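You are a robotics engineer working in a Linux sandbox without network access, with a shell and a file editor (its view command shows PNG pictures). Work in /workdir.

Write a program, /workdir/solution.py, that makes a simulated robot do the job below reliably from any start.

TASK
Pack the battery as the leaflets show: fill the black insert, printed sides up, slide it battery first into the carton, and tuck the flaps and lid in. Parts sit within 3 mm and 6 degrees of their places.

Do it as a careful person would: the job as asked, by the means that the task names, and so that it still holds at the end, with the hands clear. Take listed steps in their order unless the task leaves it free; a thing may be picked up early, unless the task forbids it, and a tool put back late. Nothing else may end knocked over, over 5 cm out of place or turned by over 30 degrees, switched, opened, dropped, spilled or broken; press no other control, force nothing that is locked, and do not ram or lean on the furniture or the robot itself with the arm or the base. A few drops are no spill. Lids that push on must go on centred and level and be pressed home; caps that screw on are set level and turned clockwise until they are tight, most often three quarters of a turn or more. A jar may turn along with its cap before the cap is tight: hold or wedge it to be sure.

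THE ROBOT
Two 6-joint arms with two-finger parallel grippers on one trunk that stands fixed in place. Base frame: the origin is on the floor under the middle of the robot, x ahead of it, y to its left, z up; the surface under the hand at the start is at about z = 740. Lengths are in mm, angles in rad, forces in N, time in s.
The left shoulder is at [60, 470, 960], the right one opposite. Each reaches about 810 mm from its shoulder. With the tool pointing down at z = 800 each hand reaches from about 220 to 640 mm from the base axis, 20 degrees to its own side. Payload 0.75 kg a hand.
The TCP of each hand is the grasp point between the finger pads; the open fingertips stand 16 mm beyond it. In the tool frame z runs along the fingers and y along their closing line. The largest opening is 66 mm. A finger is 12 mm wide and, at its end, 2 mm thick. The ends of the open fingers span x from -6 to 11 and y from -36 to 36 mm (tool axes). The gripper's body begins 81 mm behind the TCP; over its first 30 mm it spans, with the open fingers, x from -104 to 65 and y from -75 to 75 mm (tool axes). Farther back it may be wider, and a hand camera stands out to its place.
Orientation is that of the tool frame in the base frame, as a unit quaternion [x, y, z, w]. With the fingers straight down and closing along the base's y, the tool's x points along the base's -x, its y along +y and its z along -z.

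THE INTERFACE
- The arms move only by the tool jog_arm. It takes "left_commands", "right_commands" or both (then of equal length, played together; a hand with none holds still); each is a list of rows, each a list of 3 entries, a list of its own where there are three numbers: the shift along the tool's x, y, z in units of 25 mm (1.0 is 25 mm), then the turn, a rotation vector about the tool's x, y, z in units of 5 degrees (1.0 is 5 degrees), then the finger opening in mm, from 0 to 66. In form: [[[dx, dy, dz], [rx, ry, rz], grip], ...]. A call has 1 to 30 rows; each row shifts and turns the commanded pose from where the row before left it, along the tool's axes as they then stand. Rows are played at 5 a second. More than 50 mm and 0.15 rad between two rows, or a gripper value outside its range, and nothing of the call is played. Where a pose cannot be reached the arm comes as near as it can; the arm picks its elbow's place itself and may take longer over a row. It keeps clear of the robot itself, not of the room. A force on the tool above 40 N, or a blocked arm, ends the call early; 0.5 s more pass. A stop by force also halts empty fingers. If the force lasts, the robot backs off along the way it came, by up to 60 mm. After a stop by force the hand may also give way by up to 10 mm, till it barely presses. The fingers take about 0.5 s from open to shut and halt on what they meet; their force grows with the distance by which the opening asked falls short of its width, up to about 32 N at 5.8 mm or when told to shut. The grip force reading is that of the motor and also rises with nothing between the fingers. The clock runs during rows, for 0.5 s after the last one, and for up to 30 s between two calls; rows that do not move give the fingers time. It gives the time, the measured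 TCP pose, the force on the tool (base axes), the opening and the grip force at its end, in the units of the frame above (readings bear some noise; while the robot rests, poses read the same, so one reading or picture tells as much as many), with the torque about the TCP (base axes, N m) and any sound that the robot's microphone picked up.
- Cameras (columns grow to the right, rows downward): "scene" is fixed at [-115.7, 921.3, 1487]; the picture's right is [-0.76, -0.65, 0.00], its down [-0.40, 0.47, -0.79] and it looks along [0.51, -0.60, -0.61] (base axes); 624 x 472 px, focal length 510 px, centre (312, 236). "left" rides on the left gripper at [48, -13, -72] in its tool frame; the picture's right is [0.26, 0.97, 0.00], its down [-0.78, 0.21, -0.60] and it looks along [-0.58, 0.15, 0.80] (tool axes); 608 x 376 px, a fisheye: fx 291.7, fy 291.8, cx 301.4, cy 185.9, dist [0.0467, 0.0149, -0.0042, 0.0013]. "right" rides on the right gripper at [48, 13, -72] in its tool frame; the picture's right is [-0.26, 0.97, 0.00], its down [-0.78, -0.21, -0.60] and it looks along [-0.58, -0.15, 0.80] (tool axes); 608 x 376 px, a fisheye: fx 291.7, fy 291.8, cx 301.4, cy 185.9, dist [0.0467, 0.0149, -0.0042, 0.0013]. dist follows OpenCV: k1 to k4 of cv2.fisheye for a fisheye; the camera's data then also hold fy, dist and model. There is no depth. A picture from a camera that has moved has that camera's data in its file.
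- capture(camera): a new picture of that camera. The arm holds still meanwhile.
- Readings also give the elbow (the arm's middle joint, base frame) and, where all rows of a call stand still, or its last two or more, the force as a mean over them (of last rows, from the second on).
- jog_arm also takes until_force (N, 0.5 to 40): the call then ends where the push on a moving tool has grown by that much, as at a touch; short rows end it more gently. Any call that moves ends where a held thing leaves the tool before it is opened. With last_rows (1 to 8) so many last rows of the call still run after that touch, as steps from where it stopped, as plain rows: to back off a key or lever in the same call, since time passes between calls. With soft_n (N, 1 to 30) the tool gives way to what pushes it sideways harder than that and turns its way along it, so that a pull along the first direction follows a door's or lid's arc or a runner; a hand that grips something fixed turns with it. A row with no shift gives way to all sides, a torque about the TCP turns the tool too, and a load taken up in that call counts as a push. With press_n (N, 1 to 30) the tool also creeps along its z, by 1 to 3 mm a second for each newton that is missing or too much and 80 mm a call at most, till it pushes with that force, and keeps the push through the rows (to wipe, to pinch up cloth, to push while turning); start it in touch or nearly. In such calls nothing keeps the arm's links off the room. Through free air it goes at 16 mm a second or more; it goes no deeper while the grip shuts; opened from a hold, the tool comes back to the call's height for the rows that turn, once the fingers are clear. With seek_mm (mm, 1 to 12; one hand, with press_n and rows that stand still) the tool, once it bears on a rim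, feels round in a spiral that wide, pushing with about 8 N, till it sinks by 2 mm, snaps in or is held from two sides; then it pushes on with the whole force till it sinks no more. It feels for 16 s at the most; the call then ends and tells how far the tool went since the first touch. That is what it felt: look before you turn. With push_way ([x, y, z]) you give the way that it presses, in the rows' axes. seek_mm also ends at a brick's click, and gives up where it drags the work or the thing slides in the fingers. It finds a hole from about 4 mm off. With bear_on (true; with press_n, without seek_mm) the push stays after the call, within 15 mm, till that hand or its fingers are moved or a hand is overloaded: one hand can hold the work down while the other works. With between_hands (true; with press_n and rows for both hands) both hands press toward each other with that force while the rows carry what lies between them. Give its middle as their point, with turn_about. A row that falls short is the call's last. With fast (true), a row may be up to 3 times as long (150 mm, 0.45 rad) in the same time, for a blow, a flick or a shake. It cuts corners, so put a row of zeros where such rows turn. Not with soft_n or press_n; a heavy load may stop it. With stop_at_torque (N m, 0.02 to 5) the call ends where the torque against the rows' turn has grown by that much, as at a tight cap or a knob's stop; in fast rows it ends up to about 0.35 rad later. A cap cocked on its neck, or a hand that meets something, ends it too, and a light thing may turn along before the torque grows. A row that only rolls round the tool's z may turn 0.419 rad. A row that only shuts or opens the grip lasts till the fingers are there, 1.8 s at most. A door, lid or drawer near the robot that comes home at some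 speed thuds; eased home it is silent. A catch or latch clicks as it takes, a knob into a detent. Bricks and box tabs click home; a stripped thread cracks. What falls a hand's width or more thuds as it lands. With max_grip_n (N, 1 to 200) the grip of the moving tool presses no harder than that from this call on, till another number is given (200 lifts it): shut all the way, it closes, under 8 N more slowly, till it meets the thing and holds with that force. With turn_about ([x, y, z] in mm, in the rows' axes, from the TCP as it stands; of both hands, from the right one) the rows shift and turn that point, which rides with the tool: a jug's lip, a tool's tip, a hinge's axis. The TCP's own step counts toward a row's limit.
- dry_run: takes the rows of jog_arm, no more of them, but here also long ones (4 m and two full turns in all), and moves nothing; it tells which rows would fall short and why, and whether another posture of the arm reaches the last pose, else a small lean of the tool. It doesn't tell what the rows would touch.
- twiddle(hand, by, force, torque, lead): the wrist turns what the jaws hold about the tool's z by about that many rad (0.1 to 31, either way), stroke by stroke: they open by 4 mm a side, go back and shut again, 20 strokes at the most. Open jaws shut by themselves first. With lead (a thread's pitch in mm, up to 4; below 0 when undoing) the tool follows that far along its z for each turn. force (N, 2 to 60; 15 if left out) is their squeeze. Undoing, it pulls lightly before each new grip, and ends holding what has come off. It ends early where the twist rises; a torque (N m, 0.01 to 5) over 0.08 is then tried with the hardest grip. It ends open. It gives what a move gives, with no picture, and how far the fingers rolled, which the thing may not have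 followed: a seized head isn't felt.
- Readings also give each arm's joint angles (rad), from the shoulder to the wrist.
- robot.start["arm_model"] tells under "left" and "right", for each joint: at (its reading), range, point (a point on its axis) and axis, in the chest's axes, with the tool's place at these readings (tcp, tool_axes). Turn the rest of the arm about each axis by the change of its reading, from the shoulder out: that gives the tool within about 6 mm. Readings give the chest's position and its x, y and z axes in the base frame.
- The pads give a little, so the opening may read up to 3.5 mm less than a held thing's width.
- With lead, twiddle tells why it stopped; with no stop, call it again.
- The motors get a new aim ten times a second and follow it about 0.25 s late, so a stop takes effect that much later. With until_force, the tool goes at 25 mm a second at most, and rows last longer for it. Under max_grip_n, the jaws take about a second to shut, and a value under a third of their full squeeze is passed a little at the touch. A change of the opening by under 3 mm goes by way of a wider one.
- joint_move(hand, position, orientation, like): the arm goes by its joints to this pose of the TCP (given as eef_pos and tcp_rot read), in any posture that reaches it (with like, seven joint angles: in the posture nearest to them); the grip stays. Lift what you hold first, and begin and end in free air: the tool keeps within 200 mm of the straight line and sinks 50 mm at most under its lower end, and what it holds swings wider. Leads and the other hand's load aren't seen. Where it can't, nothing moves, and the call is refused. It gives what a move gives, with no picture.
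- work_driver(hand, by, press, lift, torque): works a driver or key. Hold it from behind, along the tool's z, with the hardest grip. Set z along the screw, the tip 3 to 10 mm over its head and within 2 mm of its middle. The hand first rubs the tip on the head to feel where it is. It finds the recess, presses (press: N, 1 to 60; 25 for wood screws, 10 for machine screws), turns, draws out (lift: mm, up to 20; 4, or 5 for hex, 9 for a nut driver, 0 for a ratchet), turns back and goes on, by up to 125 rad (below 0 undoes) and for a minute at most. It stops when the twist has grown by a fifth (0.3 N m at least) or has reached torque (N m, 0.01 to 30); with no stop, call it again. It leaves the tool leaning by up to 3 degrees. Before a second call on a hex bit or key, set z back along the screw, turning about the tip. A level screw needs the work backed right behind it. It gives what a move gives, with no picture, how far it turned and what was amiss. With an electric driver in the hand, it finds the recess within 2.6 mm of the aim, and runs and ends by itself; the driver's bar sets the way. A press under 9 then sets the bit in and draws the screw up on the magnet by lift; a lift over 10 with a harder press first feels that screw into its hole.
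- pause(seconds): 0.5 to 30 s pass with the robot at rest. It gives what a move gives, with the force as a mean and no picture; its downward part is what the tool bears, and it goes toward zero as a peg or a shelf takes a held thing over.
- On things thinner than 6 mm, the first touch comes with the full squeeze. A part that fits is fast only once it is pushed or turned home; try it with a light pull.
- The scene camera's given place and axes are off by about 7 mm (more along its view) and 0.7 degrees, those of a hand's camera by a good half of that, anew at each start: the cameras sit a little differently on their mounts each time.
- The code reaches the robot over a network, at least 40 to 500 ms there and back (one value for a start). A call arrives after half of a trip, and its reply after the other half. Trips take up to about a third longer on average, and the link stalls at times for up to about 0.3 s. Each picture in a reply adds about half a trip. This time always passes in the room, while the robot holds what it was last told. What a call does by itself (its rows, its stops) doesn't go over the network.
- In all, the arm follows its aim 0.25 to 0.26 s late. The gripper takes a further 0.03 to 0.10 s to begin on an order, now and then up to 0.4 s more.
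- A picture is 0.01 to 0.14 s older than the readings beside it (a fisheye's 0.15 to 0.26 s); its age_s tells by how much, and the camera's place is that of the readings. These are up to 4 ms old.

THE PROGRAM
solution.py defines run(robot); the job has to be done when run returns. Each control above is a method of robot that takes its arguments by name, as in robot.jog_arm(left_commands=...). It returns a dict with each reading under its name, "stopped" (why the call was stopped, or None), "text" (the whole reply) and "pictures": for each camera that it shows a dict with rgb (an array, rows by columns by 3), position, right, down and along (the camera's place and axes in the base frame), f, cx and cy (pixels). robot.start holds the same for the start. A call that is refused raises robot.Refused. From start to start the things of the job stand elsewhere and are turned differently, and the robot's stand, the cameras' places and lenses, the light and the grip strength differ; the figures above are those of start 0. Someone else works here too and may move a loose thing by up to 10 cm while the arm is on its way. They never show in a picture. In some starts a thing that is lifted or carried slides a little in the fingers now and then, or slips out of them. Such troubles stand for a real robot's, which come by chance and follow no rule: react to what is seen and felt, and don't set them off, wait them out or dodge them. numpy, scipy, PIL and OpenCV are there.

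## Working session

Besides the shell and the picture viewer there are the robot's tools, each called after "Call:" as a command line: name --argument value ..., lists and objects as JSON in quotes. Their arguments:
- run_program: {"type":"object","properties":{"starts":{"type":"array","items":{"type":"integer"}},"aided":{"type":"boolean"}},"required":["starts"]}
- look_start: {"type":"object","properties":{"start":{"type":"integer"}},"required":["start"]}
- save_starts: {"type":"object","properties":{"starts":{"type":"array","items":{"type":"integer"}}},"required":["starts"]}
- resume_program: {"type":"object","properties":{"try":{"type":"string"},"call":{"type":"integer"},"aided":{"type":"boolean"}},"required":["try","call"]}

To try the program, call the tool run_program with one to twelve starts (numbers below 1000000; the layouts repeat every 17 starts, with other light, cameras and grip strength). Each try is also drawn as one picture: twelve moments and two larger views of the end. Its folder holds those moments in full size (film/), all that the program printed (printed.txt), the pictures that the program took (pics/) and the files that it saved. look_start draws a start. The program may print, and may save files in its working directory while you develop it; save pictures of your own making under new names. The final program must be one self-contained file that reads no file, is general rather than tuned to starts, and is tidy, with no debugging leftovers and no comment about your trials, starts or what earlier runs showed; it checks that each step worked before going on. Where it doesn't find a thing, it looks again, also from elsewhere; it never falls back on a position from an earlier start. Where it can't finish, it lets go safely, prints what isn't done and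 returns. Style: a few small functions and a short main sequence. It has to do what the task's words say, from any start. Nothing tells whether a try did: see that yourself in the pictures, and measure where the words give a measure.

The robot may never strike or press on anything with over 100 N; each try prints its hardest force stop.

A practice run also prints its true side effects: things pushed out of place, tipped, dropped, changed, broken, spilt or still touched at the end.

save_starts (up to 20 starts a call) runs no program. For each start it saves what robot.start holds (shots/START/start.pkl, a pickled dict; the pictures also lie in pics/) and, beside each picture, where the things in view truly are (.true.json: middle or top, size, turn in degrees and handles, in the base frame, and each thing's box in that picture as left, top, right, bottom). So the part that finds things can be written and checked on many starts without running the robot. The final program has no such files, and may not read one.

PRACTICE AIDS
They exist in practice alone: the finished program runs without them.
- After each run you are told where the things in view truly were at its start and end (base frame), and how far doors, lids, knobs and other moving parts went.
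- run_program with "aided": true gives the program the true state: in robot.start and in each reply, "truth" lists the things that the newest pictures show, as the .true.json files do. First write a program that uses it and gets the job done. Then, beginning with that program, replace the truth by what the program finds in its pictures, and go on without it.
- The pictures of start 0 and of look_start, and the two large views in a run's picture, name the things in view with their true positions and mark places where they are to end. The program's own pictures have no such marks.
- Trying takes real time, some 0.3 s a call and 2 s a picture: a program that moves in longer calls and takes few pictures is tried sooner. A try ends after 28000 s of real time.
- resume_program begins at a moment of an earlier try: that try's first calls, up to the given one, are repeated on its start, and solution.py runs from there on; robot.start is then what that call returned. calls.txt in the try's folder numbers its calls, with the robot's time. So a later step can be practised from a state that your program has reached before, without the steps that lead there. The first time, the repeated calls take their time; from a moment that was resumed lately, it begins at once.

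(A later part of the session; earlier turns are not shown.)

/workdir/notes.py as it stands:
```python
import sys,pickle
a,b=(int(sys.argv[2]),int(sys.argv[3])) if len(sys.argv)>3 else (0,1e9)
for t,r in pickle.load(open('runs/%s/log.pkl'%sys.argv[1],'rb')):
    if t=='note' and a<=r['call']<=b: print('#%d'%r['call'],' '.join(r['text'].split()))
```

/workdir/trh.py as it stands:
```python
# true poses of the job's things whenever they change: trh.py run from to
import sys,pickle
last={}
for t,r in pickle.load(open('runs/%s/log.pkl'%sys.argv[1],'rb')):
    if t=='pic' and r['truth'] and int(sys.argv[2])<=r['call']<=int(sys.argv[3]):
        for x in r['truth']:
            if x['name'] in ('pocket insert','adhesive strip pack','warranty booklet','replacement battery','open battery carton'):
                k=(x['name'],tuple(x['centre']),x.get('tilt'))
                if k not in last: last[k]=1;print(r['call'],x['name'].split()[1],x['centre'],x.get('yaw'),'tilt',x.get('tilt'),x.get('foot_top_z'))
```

```bash
cd /workdir; python3 notes.py 046_start18 100 376| grep -vE "track . (carton|parts)|fingers|settle" | cut -c1-170; python3 trh.py 046_start18 100 376 | grep -v "78[01].0\] -*180"
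```

```text
#102 GRASP right strip pack level [452.21 -39.94 761.03 0. -0.03 -88.44] grip [ 0. 0. -0.37 0. 10. 0. ] got [ 0.96 -0. 1.02]
#104 hold strip pack w 25.2 1.00 124/124 [ 0.46 -0.11 0.49 0.51 -1.18 -0.22] hand [ 0.51 0.12 0.53 -0.35 11.08 0.07]
#106 hold strip pack w 25.2 1.00 122/124 [ 0.25 -0.02 -0.34 0.36 0.91 -0.07] hand [ 0.25 0.14 0.87 -0.71 10.17 0.07]
#106 track r insert True 0.91 72/79 [-13.13 0.12 -1.03 0. -0.11 -0.27]
#108 hold strip pack w 25.2 1.00 120/124 [ 0.03 0. 0. 0.16 0.04 -0.02] hand [ 0.22 0.14 0.87 -0.88 10.13 0.06]
#108 track r insert True 0.64 68/89 [-0.52 0.98 1.13 0.12 0.08 -0.11]
#117 track r insert False 0.62 88/122 [-7.66 0.25 0.09 0.05 -0.01 0.58]
#117 misfit strip pack False [ 1.69 -0.18 -0. -0.61 8.33 0.45] 0.57 82/146
#120 PRINT Trying again: the strip pack does not lie in its pocket
#121 track l insert True 1.00 95/95 [14.13 0.78 0.14 0.01 -0.02 1.16]
#126 track l insert True 1.00 194/194 [ 2.62 3.5 1.37 0.15 -0.13 -0.27]
#126 track l strip pack True 1.00 146/146 [-0.38 0.07 1.68 0.52 2.74 -0.15]
#126 track l strip pack True 1.00 146/146 [-0.19 0.04 0.67 0.43 0.82 -0.02]
#126 ADOPT strip pack True [311.06 1.36 748.18 -1.5 11.77 -99.41] -> [311.17 1.36 749.8 -1.13 14.45 -99.62] astray
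#126 track l insert True 1.00 194/194 [ 0.03 0.07 0.11 0.01 -0.01 -0.05]
#126 misfit strip pack False [-1.41 -1.12 0. -0.22 0.56 0.1 ] 0.24 77/146
#129 track l insert True 1.00 177/177 [0.62 0.75 1.19 0.08 0.06 0.19]
#131 track l insert True 0.99 139/145 [ 0.06 -0.35 -0.08 0.07 0.12 -0.19]
#139 GRASP left insert level [334.9 33.5 739.39 0.01 -0.07 -98.87] grip [12.3 10. 10.03 0. 10. 90. ] got [12.29 9.16 11.71]
#141 hold insert w 15.8 1.00 95/96 [ 0.22 -0.21 0.6 -0.2 0.5 -0.07] hand [11.96 9.34 11.25 -0.53 9.88 90.03]
#144 hold insert w 15.7 1.00 96/99 [-0.01 0.86 -1.25 2.45 -0.23 0.31] hand [12.06 8.94 12.09 -0.3 12.33 89.76]
#149 track l insert True 0.93 147/159 [-0.99 -1.08 -0.82 -0. 0.1 -0.37]
#151 track l insert True 0.90 200/210 [-0.68 0.36 -0.29 -0.07 0.06 0.18]
#151 track l strip pack False 0.34 49/146 [ 0.15 12.36 21.21 -4.69 2.24 10.13]
#151 track l strip pack True 1.00 146/146 [-32.59 24.13 -7.37 -2.73 -0.59 10.37]
#151 track l strip pack True 1.00 146/146 [-0.04 0.06 -0.24 -0.11 0.31 0.08]
#153 track l insert True 0.93 172/178 [-0.2 -0.27 0.05 -0.02 0.07 0.03]
#153 track l strip pack True 1.00 144/144 [ 0.09 -0.23 0.78 1.11 -0.3 0.02]
#155 track l insert True 0.92 189/196 [-0.26 -0.05 -0.6 -0.05 0.09 0.05]
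#155 track l strip pack True 1.00 146/146 [ 0.05 0.1 0.08 2.16 -0.64 -0. ]
#163 GRASP left strip pack astray [340.16 29.78 750.7 -1.1 13.62 -88.94] grip [-12. 0. 0.04 0. 10. 180. ] got [-12.25 -0.01 1.35]
#165 hold strip pack w 25.7 1.00 130/130 [ 0.9 -0.1 0.8 0.18 -0.52 -0.11] hand [ -13.15 0.06 0.67 0.35 9.56 -179.74]
#167 hold strip pack w 25.7 1.00 130/130 [-0.01 0.01 0.06 0.21 0.24 -0.03] hand [ -13.14 0.04 0.56 0.57 9.8 -179.67]
#167 track l insert True 1.00 135/135 [ 1.14 -1.11 0.71 0.1 -0.18 -0.82]
#169 hold strip pack w 25.7 1.00 130/130 [ 0.03 0.01 0.01 0.16 -0.16 -0. ] hand [ -13.17 0.04 0.59 0.73 9.64 -179.64]
#169 track l insert True 0.98 122/123 [-0.68 0.14 -0.15 0.02 0.04 0.04]
#179 track l insert True 1.00 206/206 [ 0.08 -0.42 -0.04 -0.07 -0.02 -0.02]
#179 misfit strip pack True [-0.86 -0.53 0. -1.15 0.73 0.09] 1.00 146/146
#184 track r booklet True 0.99 163/164 [-1.18 1.9 0.89 0.28 0.07 -0.07]
#186 track r booklet True 0.97 160/164 [-0.53 -1.18 0.12 0.15 -0.05 0. ]
#189 GRASP right booklet level [ 484.78 -129.99 760.6 -0. -0.01 -88.11] grip [ 0. 0. -0.17 0. 10. -90. ] got [0. 0.61 0.57]
#191 hold booklet w 55.1 0.89 128/142 [-0.03 0.22 0.86 0.78 0.07 -0.04] hand [ 0.03 0.39 -0.3 -0.13 9.31 -90.02]
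#193 hold booklet w 55.1 0.94 137/142 [-0.01 0.09 0.13 0.09 0.09 -0.08] hand [ 0.04 0.3 -0.43 -0.04 9.23 -89.92]
#193 track r insert True 0.94 102/106 [-0.82 -0.59 -1.4 -0.07 -0.2 0.02]
#195 hold booklet w 55.1 0.97 139/142 [-0. 0. -0.02 -0.03 0.01 -0.01] hand [ 0.05 0.29 -0.41 -0.03 9.25 -89.91]
#195 track r insert True 1.00 137/137 [-0.09 -0.25 0.63 0.16 0.05 0.14]
#209 track r insert True 0.95 195/200 [-0.46 -0.05 0.28 0.15 -0.03 0.06]
#209 misfit booklet False [ 0.47 1.49 0. 1.9 0.99 -0.46] 0.63 120/164
#212 PRINT Trying again: the booklet does not lie in its pocket
#213 track l insert True 0.88 116/127 [-2.1 -0.71 0.04 0.01 0. 0.31]
#218 track l insert True 1.00 194/194 [ 3.34 2.86 3.14 0.24 -0.29 -0.28]
#218 track l booklet True 1.00 164/164 [-0.01 0.01 0.12 0.27 -0. 0.01]
#218 track l booklet True 1.00 164/164 [-0. 0. 0.03 0.05 0.01 -0. ]
#218 ADOPT booklet True [359.1 17.03 749.16 4.51 -0.73 -88.81] -> [359.1 17.04 749.28 4.79 -0.73 -88.81] astray
#218 track l insert True 1.00 194/194 [ 0.07 0.14 0.34 -0. -0.03 -0.09]
#218 misfit booklet True [-0.11 2.28 0. 1.21 -1.03 0.4 ] 1.00 164/164
#220 track l battery True 0.94 195/208 [ 0. -0.96 0.19 0.01 -0.02 0.24]
#222 track l battery True 0.92 191/208 [ 0.43 0.51 -0.45 -0.05 -0.02 0.15]
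#232 GRASP left battery level [478.99 59.37 760.74 0. -0.01 -88.12] grip [ 0. 0. 0.33 0. 10. 180. ] got [-0.75 0. 0.21]
#234 hold battery w 36.2 0.86 75/93 [-1.49 0.09 0.11 0.49 -0.24 0.24] hand [ 0.73 -0.09 0.1 0.76 9.46 179.81]
#236 hold battery w 36.2 0.89 74/93 [ 0.01 0.03 -0. 0.38 -0.18 0.01] hand [ 0.73 -0.12 0.1 1.15 9.28 179.86]
#236 track l insert True 1.00 68/68 [-0.12 -0.14 -0.3 -0. -0.02 -0.47]
#238 hold battery w 36.2 0.83 73/93 [ 0.01 -0.02 -0.04 0.11 -0.28 -0.02] hand [ 0.72 -0.1 0.14 1.26 9. 179.9 ]
#238 track l insert True 1.00 82/82 [-0.47 -0.08 0.13 0.07 0. 0.38]
#264 track l insert True 1.00 120/121 [-0.21 -0.7 -0.15 0. -0.03 0.52]
#264 misfit battery True [-0.82 -1.2 0. 0.35 1.48 -0.01] 0.86 74/95
#271 track l insert True 0.87 162/173 [ 0.01 0.4 -0.04 -0.02 -0.15 0.93]
#273 track l insert True 0.89 136/145 [-0.6 0.09 -0.41 -0.09 -0.09 0.41]
#277 GRASP left insert level [356.15 66.69 739.47 -0. -0.09 -89.08] grip [ 12.3 0. 9.62 0. 5. -90. ] got [12.14 1.66 14.61]
#279 hold insert w 10.7 0.89 136/145 [-0.6 0.09 -0.41 -0.09 -0.09 0.41] hand [ 12.14 1.66 14.61 0.61 5.39 -89.92]
#284 PRINT Trying again: the insert is not held
#289 track l insert True 1.00 214/214 [-0.23 -0.09 -0.32 0.03 0.04 0.2 ]
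#289 track l insert True 1.00 214/214 [ 0.01 -0.01 -0.11 0.02 0.02 -0.01]
#289 ADOPT insert True [356.33 64.95 740.06 0.25 0.94 -89.01] -> [356.2 65.08 739.89 0. 0. -88.82] level
#290 track l insert True 0.99 213/214 [ 0.29 0.24 -0.08 0.01 0.02 0.01]
#290 track l battery True 0.88 86/95 [ 0.07 -0.08 0.63 -1.56 -0.63 0.08]
#290 track l battery True 0.88 86/95 [ 0.06 -0.08 0.52 -1.52 -0.52 0.06]
#290 ADOPT battery True [354.12 104.64 748.07 -1.9 -1.01 -88.67] -> [354.14 104.58 748.48 -2.27 -1.69 -88.58] astray
#290 track l insert True 0.99 213/214 [ 0.07 0.03 -0.11 0.02 0.02 -0.01]
#290 misfit battery True [ 0.49 -1.27 0. -0.19 -0.08 0.02] 0.88 86/95
#291 track l insert True 0.99 213/214 [-0.08 0.08 -0.01 0.01 0.02 0.02]
#291 track l booklet True 1.00 164/164 [-0.27 0.04 -0.8 0.04 0.06 0.06]
#291 track l booklet True 1.00 164/164 [ 0.12 -0.01 -0.67 0.03 0.05 0. ]
#291 ADOPT booklet True [356.94 14.91 744.77 -0.36 0.38 -87.79] -> [356.95 15.17 746.78 0.01 0.01 -87.73] level
#291 track l insert True 1.00 214/214 [-0.01 0.03 0.05 0.01 0.02 0.01]
#291 misfit booklet True [-0.21 -0.3 -0. 1.16 2. 1.28] 1.00 164/164
#294 track l insert True 1.00 178/179 [-0.3 0.79 0.41 -0.09 -0.05 0.47]
#302 track l insert True 1.00 173/173 [-0.87 -1.27 -1.16 -0.18 0.07 -0.16]
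#310 track l insert True 1.00 177/177 [-0.83 0.33 0.27 -0.04 -0.16 -0.05]
#323 track l insert True 0.99 181/182 [-1.96 -0.91 -0.23 -0.17 0.06 -0.03]
#325 track l insert True 0.99 141/156 [-0.09 0.46 1.01 -0.1 -0.1 0.15]
#331 GRASP left insert level [356.21 65.3 739.95 -0.01 -0.11 -88.8 ] grip [12.3 0. 9.62 0. 5. 90. ] got [12.27 1.08 13.3 ]
#332 jog_arm stopped in row 4 (left hand): the held thing left the tool; the commanded p []
#337 PRINT Trying again: the arm was stopped: stopped in row 4 (left hand): the held thing left the tool; the commanded pose is now the measured one
#338 track l insert True 0.99 208/209 [ 0. -0.04 -1.36 -0.01 0.05 -0.07]
#338 track l insert True 1.00 209/209 [-0.02 0.05 -0.29 -0.06 0.01 0.03]
#338 ADOPT insert True [353.71 68.4 738.5 -0.75 0.11 -89.55] -> [353.5 68.18 739.25 -0.01 -0.02 -89.66] level
#339 track l insert True 0.99 208/209 [-0.18 -0.14 -0.43 -0.08 0.03 0. ]
#339 track l battery True 0.95 93/95 [ 0.01 -0.05 0.1 -0.43 0.11 0. ]
#339 track l battery True 0.95 93/95 [ 0.05 -0.06 0.22 -0.34 -0.08 -0. ]
#339 ADOPT battery True [352.78 108.42 746.92 -0.42 0.72 -89.71] -> [352.76 108.42 746.96 -0.71 0.83 -89.71] astray
#339 track l insert True 0.99 208/209 [-0.04 0.01 -0.13 -0.07 0. 0.02]
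#339 misfit battery True [-0.11 -0.31 0. 0.37 0.97 -0.01] 0.95 93/95
#340 track l insert True 0.99 208/209 [-0.15 -0.12 -0.35 -0.07 0.03 -0.04]
#340 track l booklet True 1.00 137/137 [-0.03 -0.02 -0.32 0.01 0.02 -0.04]
#340 track l booklet True 1.00 137/137 [ 0.02 0.02 -0.18 0.01 0.01 -0. ]
#340 ADOPT booklet True [354.26 18.43 745.82 0.42 0.13 -89.57] -> [354.21 18.43 746.2 -0. 0. -89.61] level
#340 track l insert True 0.99 208/209 [-0.02 0.01 -0.07 -0.06 0.01 -0.01]
#340 misfit booklet True [-0.15 0.51 -0. -0.33 0.79 0.11] 1.00 138/138
#342 track l insert True 0.99 175/177 [ 0.76 1.59 0.04 -0. -0.13 0.19]
#350 track l insert True 1.00 175/175 [-1.11 -0.94 0.3 -0.1 0.06 -0.04]
#358 track l insert True 0.94 160/171 [-0.71 0.61 0.97 -0.03 -0.09 0. ]
#371 track l insert True 1.00 174/174 [-1.97 -0.63 0.75 0.01 -0.23 0.2 ]
#373 track l insert True 1.00 144/144 [-0.46 -0.09 0.3 -0.01 -0.19 0.02]
#376 GRASP left insert level [353.56 68.25 739.23 -0.06 -0.06 -89.7 ] grip [ 12.3 0. 9.62 0. 5. -90. ] got [12.19 1.6 11.48]
104 insert [335.0, 31.0, 747.0] -99.0 tilt 0 [740.0, 754.0]
104 battery [479.0, 58.0, 762.0] -88.0 tilt 0 [760.0, 765.0]
104 booklet [487.0, -132.0, 761.0] -88.0 tilt 0 [760.0, 763.0]
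104 strip [455.0, -43.0, 775.0] -88.0 tilt 2 [774.0, 777.0]
104 strip [344.0, -21.0, 745.0] -99.0 tilt 0 [744.0, 746.0]
106 strip [312.0, 1.0, 777.0] -99.0 tilt 1 [775.0, 778.0]
108 strip [313.0, -2.0, 757.0] -99.0 tilt 1 [756.0, 758.0]
117 insert [336.0, 31.0, 747.0] -98.0 tilt 0 [740.0, 754.0]
117 strip [312.0, -2.0, 751.0] -99.0 tilt 14 [744.0, 757.0]
117 strip [345.0, -21.0, 745.0] -99.0 tilt 0 [744.0, 746.0]
141 insert [336.0, 32.0, 761.0] -98.0 tilt 0 [754.0, 768.0]
141 strip [313.0, -2.0, 764.0] -99.0 tilt 13 [758.0, 771.0]
141 strip [346.0, -20.0, 759.0] -99.0 tilt 0 [758.0, 760.0]
144 insert [359.0, 65.0, 756.0] -87.0 tilt 3 [746.0, 765.0]
144 strip [342.0, 28.0, 759.0] -87.0 tilt 13 [752.0, 766.0]
144 strip [378.0, 16.0, 755.0] -88.0 tilt 3 [753.0, 757.0]
149 insert [358.0, 65.0, 747.0] -88.0 tilt 0 [740.0, 754.0]
149 strip [341.0, 28.0, 751.0] -88.0 tilt 13 [744.0, 757.0]
149 strip [377.0, 15.0, 745.0] -89.0 tilt 0 [744.0, 746.0]
165 insert [357.0, 65.0, 747.0] -89.0 tilt 0 [740.0, 754.0]
165 strip [340.0, 27.0, 765.0] -88.0 tilt 13 [758.0, 771.0]
165 strip [375.0, 15.0, 745.0] -89.0 tilt 0 [744.0, 746.0]
167 strip [342.0, -2.0, 775.0] -88.0 tilt 1 [773.0, 776.0]
169 strip [340.0, 14.0, 755.0] -89.0 tilt 1 [754.0, 756.0]
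179 strip [340.0, 15.0, 745.0] -89.0 tilt 0 [744.0, 746.0]
191 booklet [488.0, -130.0, 776.0] -88.0 tilt 1 [774.0, 778.0]
193 booklet [379.0, 13.0, 785.0] -89.0 tilt 1 [783.0, 787.0]
195 booklet [357.0, 15.0, 765.0] -89.0 tilt 1 [762.0, 767.0]
209 booklet [360.0, 15.0, 752.0] -88.0 tilt 5 [747.0, 757.0]
234 battery [477.0, 61.0, 772.0] -88.0 tilt 1 [769.0, 775.0]
236 battery [356.0, 87.0, 775.0] -89.0 tilt 1 [772.0, 778.0]
238 battery [358.0, 101.0, 756.0] -89.0 tilt 1 [754.0, 759.0]
264 insert [356.0, 65.0, 747.0] -88.0 tilt 0 [740.0, 754.0]
264 battery [354.0, 106.0, 749.0] -88.0 tilt 0 [747.0, 752.0]
279 insert [357.0, 64.0, 747.0] -88.0 tilt 0 [740.0, 754.0]
279 battery [355.0, 103.0, 749.0] -88.0 tilt 0 [747.0, 752.0]
279 booklet [358.0, 13.0, 749.0] -87.0 tilt 0 [747.0, 750.0]
279 strip [340.0, 12.0, 745.0] -88.0 tilt 0 [744.0, 746.0]
302 insert [356.0, 64.0, 747.0] -88.0 tilt 0 [740.0, 754.0]
302 battery [354.0, 104.0, 749.0] -88.0 tilt 0 [747.0, 752.0]
302 booklet [357.0, 15.0, 749.0] -88.0 tilt 0 [747.0, 750.0]
302 strip [339.0, 13.0, 745.0] -88.0 tilt 0 [744.0, 746.0]
310 booklet [358.0, 16.0, 749.0] -88.0 tilt 0 [747.0, 750.0]
310 strip [339.0, 14.0, 745.0] -88.0 tilt 0 [744.0, 746.0]
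319 insert [356.0, 66.0, 747.0] -88.0 tilt 0 [740.0, 754.0]
319 battery [354.0, 105.0, 749.0] -89.0 tilt 0 [747.0, 752.0]
319 booklet [358.0, 17.0, 749.0] -88.0 tilt 0 [747.0, 750.0]
319 strip [339.0, 15.0, 745.0] -88.0 tilt 0 [744.0, 746.0]
338 insert [354.0, 66.0, 747.0] -89.0 tilt 0 [740.0, 754.0]
338 battery [353.0, 106.0, 749.0] -89.0 tilt 0 [747.0, 752.0]
338 booklet [355.0, 17.0, 749.0] -89.0 tilt 0 [747.0, 750.0]
338 strip [336.0, 16.0, 745.0] -90.0 tilt 0 [744.0, 746.0]
350 insert [353.0, 67.0, 747.0] -89.0 tilt 0 [740.0, 754.0]
350 battery [353.0, 107.0, 749.0] -89.0 tilt 0 [747.0, 752.0]
350 strip [336.0, 17.0, 745.0] -90.0 tilt 0 [744.0, 746.0]
358 insert [353.0, 68.0, 747.0] -89.0 tilt 0 [740.0, 754.0]
358 battery [352.0, 107.0, 749.0] -89.0 tilt 0 [747.0, 752.0]
358 booklet [354.0, 18.0, 749.0] -89.0 tilt 0 [747.0, 750.0]
358 strip [336.0, 18.0, 745.0] -90.0 tilt 0 [744.0, 746.0]
367 insert [353.0, 69.0, 747.0] -89.0 tilt 0 [740.0, 754.0]
367 battery [352.0, 108.0, 749.0] -90.0 tilt 0 [747.0, 752.0]
367 booklet [355.0, 19.0, 749.0] -89.0 tilt 0 [747.0, 750.0]
367 strip [336.0, 19.0, 745.0] -90.0 tilt 0 [744.0, 746.0]
```

```bash
cd /workdir && wc -l src/* && cat src/a_core.py src/b_arm.py
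```

```text
  110 src/a_core.py
  115 src/b_arm.py
  109 src/c_shapes.py
  216 src/d_vision.py
   54 src/e_grips.py
  273 src/f_cell.py
  295 src/g_job.py
   25 src/h_main.py
 1197 total
"""Packs a phone battery: fills the insert, slides it into the carton and shuts the carton.

Poses are 4x4 matrices in mm; their angles are in degrees, the joints' in rad. A hand's frame
lies midway between its fingertips, with z up along the fingers, y along their closing line
and the camera on the -x side. A thing's frame lies in the middle of its underside.
"""
import itertools
from collections import namedtuple
from contextlib import suppress

import cv2
import numpy as np
from numpy.linalg import inv, norm
from scipy.signal import fftconvolve
from scipy.spatial.transform import Rotation


class Trouble(Exception):
    """A step that could not be done."""


# ---------------------------------------------------------------- poses

def pose(x=0, y=0, z=0, roll=0, pitch=0, yaw=0):
    T = np.eye(4)
    T[:3, :3] = Rotation.from_euler("xyz", [roll, pitch, yaw], degrees=True).as_matrix()
    T[:3, 3] = x, y, z
    return T


def motion(twist):
    """The pose of a shift and a rotation vector."""
    T = np.eye(4)
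    T[:3, :3] = Rotation.from_rotvec(twist[3:], degrees=True).as_matrix()
    T[:3, 3] = twist[:3]
    return T


def between(A, B):
    """The shift and rotation vector that lead from pose A to pose B, in A's axes."""
    T = inv(A) @ B
    return np.r_[T[:3, 3], Rotation.from_matrix(T[:3, :3]).as_rotvec(degrees=True)]


def apply(T, points):
    return np.asarray(points, float) @ T[:3, :3].T + T[:3, 3]


def heading(T):
    return np.degrees(np.arctan2(T[1, 0], T[0, 0]))


def up(T, height):
    return pose(z=height) @ T


# ---------------------------------------------------------------- the arms' geometry

SIDE = {"left": 1, "right": -1}
UPPER_ARM, FOREARM = np.array([59.55, 0, 300]), 300
JOINTS = [((0, 0, 0), 2), ((0, 0, 0), 1), (UPPER_ARM, 1), ((FOREARM, 0, 0), 0), ((0, 0, 0), 1), ((0, 0, 0), 0)]
LOWEST, HIGHEST = np.array([[-2.9, -1.7, -1.15, -2.9, .12, -3], [2.9, 1.18, 1.48, 2.9, 2.16, 3]])
TIPS = pose(215.8, 0, -3.1, pitch=-90)      # the hand's frame, from the wrist
TCP = pose(3.1, 0, 16, pitch=180)           # the robot's tool frame, from the hand's


def shoulder(side):
    return pose(60, 470 * SIDE[side], 960)


def links(side, q):
    """The frames of the six joints and, last, of the hand."""
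    frames = [shoulder(side)]
    for (place, axis), angle in zip(JOINTS, q):
        frames.append(frames[-1] @ motion(np.r_[place, np.eye(3)[axis] * np.degrees(angle)]))
    return frames[1:] + [frames[-1] @ TIPS]


def joints(side, hand):
    """The joint angles of a hand pose; beyond reach the arm is stretched toward it."""
    wrist = inv(shoulder(side)) @ hand @ inv(TIPS)
    x, y, z = wrist[:3, 3]
    waist, out, span, upper = np.arctan2(y, x), np.hypot(x, y), norm([x, y, z]), norm(UPPER_ARM)
    rise = np.arctan2(z, out) + np.arccos(min((upper**2 + span**2 - FOREARM**2) / (2 * upper * span), 1))
    lift = np.arctan2(UPPER_ARM[2], UPPER_ARM[0]) - rise
    droop = -np.arctan2(z - upper * np.sin(rise), out - upper * np.cos(rise))
    M = Rotation.from_euler("ZY", [waist, droop]).as_matrix().T @ wrist[:3, :3]
    return np.array([waist, lift, droop - lift, np.arctan2(M[1, 0], -M[2, 0]),
                     np.arccos(np.clip(M[0, 0], -1, 1)), np.arctan2(M[0, 1], M[0, 2])])


def jacobian(side, q, frame):
    """How a frame that rides on the hand moves, in its own axes, for each joint."""
    columns = []
    for link, (_, axis) in zip(links(side, q), JOINTS):
        seen = inv(frame) @ link
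        columns.append(np.r_[np.cross(seen[:3, 3], seen[:3, axis]), np.degrees(seen[:3, axis])])
    return np.array(columns).T


def sag_and_friction(side, q):
    """How far each joint's aim must lead it to bear the arm's weight, and to get it moving."""
    frames = links(side, q)
    lever = np.array([[np.cross(link[:3, axis], frames[k][:3, 3] - link[:3, 3])[2] for k in (2, 3, 6)]
                      for link, (_, axis) in zip(frames, JOINTS)])
    weight = np.array([[0, 0, 0], [.014, .027, .011], [0, .008, .0245], [0, 0, .022], [0, 0, .022], [0, 0, 0]])
    sag = (lever * weight).sum(1)
    return sag / 1000, np.array([4.5, 1.6 + .53 * abs(sag[1]), 5.8, .5, .5, 3.5]) / 1000


# ---------------------------------------------------------------- moving

class Arm:
    """One arm. Its joints read off by `offsets`, which the pictures correct as the job goes on."""

    def __init__(self, robot, side):
        self.robot, self.side, s = robot, side, SIDE[side]
        self.offsets = np.zeros(6)
        self.trim = np.zeros((2, 6))
        self.camera = TCP @ pose(48, -12.8 * s, -71.8)
        self.camera[:3, :3] = TCP[:3, :3] @ Rotation.from_matrix(np.transpose(
            [[.2562 * s, .9666, 0], [-.7755, .2056 * s, -.5968], [-.577, .1527 * s, .8024]])).as_matrix()
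        self.camera_doubt = np.diag([3, 3, 4, .25, .25, .25]) ** 2
        self.grip, self.travel, self.calibrated = 66, 0, side == "left"
        self.load, self.hold = None, None           # the thing in the hand, and its pose there
        self.read(robot.start)
        self.aim = self.q

    def read(self, reply):
        s = SIDE[self.side]
        angles = np.array(reply[self.side + "_joint angles"])[[0, 1, 3, 4, 5, 6]]
        self.q = angles * [-s, 1, 1, -s, 1, -s] - [0, 0, np.pi / 2, 0, 0, 0]
        self.width = reply[self.side + "_gripper_width"]

    def correct(self, change):
        self.offsets = self.offsets + change

    @property
    def pose(self):
        return links(self.side, self.q + self.offsets)[-1]

    def solve(self, target):
        return joints(self.side, target) - self.offsets

    def slack(self, *targets):
        """How far the joints stay from their ends at these poses; below zero one is out of reach."""
        q = np.array([self.solve(target) for target in targets])
        return np.minimum(q - LOWEST, HIGHEST - q).min()

    def jump(self, target):
        """Go through free air by the joints; this also sets the robot's aim to a known pose."""
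        self.aim = self.solve(target)
        tool = links(self.side, self.aim)[-1] @ TCP
        self.travel += norm(between(self.pose, target)[:3])
        self.read(self.robot.joint_move(hand=self.side, position=tool[:3, 3].tolist(),
                                        orientation=Rotation.from_matrix(tool[:3, :3]).as_quat().tolist()))

    def send(self, aims, **options):
        """Play joint aims as rows, with more rows where a step is too long."""
        tools = [links(self.side, self.aim)[-1] @ TCP]
        for aim in aims:
            size = norm(between(tools[-1], links(self.side, aim)[-1] @ TCP) / [40, 40, 40, 7.5, 7.5, 7.5])
            tools += [links(self.side, q)[-1] @ TCP for q in np.linspace(self.aim, aim, 2 + int(size))[1:]]
            self.aim = aim
        steps = [between(a, b) for a, b in zip(tools, tools[1:])]
        rows = [[(step[:3] / 25).tolist(), (step[3:] / 5).tolist(), self.grip] for step in steps]
        for chunk in np.array_split(np.arange(len(rows)), 1 + (len(rows) - 1) // 30):
            reply = self.robot.jog_arm(**{self.side + "_commands": [rows[i] for i in chunk]}, **options)
            self.read(reply)
            if reply["stopped"] or "out of reach" in reply["text"]:
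                self.aim = self.q + sag_and_friction(self.side, self.q)[0]
                raise Trouble("the arm was stopped: %s" % (reply["stopped"] or "out of reach"))

    def follow(self, path, free=True):
        """Go through joint readings, each joint led by its sag and friction, and end at ease."""
        aims, at, way = [], self.q, np.zeros(6)
        for q in path:
            way = np.where(abs(q - at) > 6e-4, np.sign(q - at), way)
            at = np.where(abs(q - at) > 6e-4, q, at)
            sag, friction = sag_and_friction(self.side, q)
            aims.append(q + sag + self.trim[0] + way * (friction + self.trim[1]))
        self.send(aims + 2 * aims[-1:] + [q + sag + self.trim[0]])
        miss = np.clip(path[-1] - self.q, -.01, .01) * free
        self.trim = np.clip(self.trim + [.2 * miss * abs(way), .04 * miss * way], [[-.005], [-.002]], [[.005], [.002]])

    def move(self, *targets, step=25, free=True):
        """Move the fingertips in straight lines, by about `step` mm a row."""
        if self.slack(*targets) < -.02:
            raise Trouble("a place is out of the arm's reach")
        path, start = [self.q], self.pose
        for target in targets:
            first, last = path[-1] + self.offsets, joints(self.side, target)
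            length = max(norm(between(start, target)[:3]), 220 * abs(last - first).max())
            for share in .5 - .5 * np.cos(np.linspace(0, np.pi, 2 + int(1.4 * length / step))[1:]):
                hand = links(self.side, first + share * (last - first))[-1]
                hand[:3, 3] = start[:3, 3] + share * (target - start)[:3, 3]
                path.append(self.solve(hand).clip(LOWEST, HIGHEST))
            start, self.travel = target, self.travel + length
        self.follow(path[1:], free)

    def settle(self, target, within=.3):
        """Bring the fingertips to a place: to its height with the whole arm, the rest of the way with the wrist."""
        for _ in range(8):
            if (abs(target - self.pose)[:3, 3] < [2, 2, .6]).all() and norm(between(target, self.pose)[3:]) < .8:
                break
            self.follow([self.solve(target)])
        if norm((target - self.pose)[:3, 3]) > 5:
            raise Trouble("the hand has met something")
        for _ in range(5):
            miss = (target - self.pose)[:2, 3]
            if abs(miss).max() < within:
                break
            sway = (self.pose[:3, :3] @ jacobian(self.side, self.q, self.pose)[:3])[:2, 3:5]
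            self.send([self.aim + np.r_[0, 0, 0, np.linalg.solve(sway, miss), 0]])

    def holds(self):
        """Whether something keeps the fingers from shutting as far as they were told."""
        self.send([self.aim] * 3)
        return self.width > self.grip + 2

    def fingers(self, opening, force=200, rows=3):
        self.grip = float(np.clip(opening, 0, 66))
        self.send([self.aim] * rows, max_grip_n=force)
```

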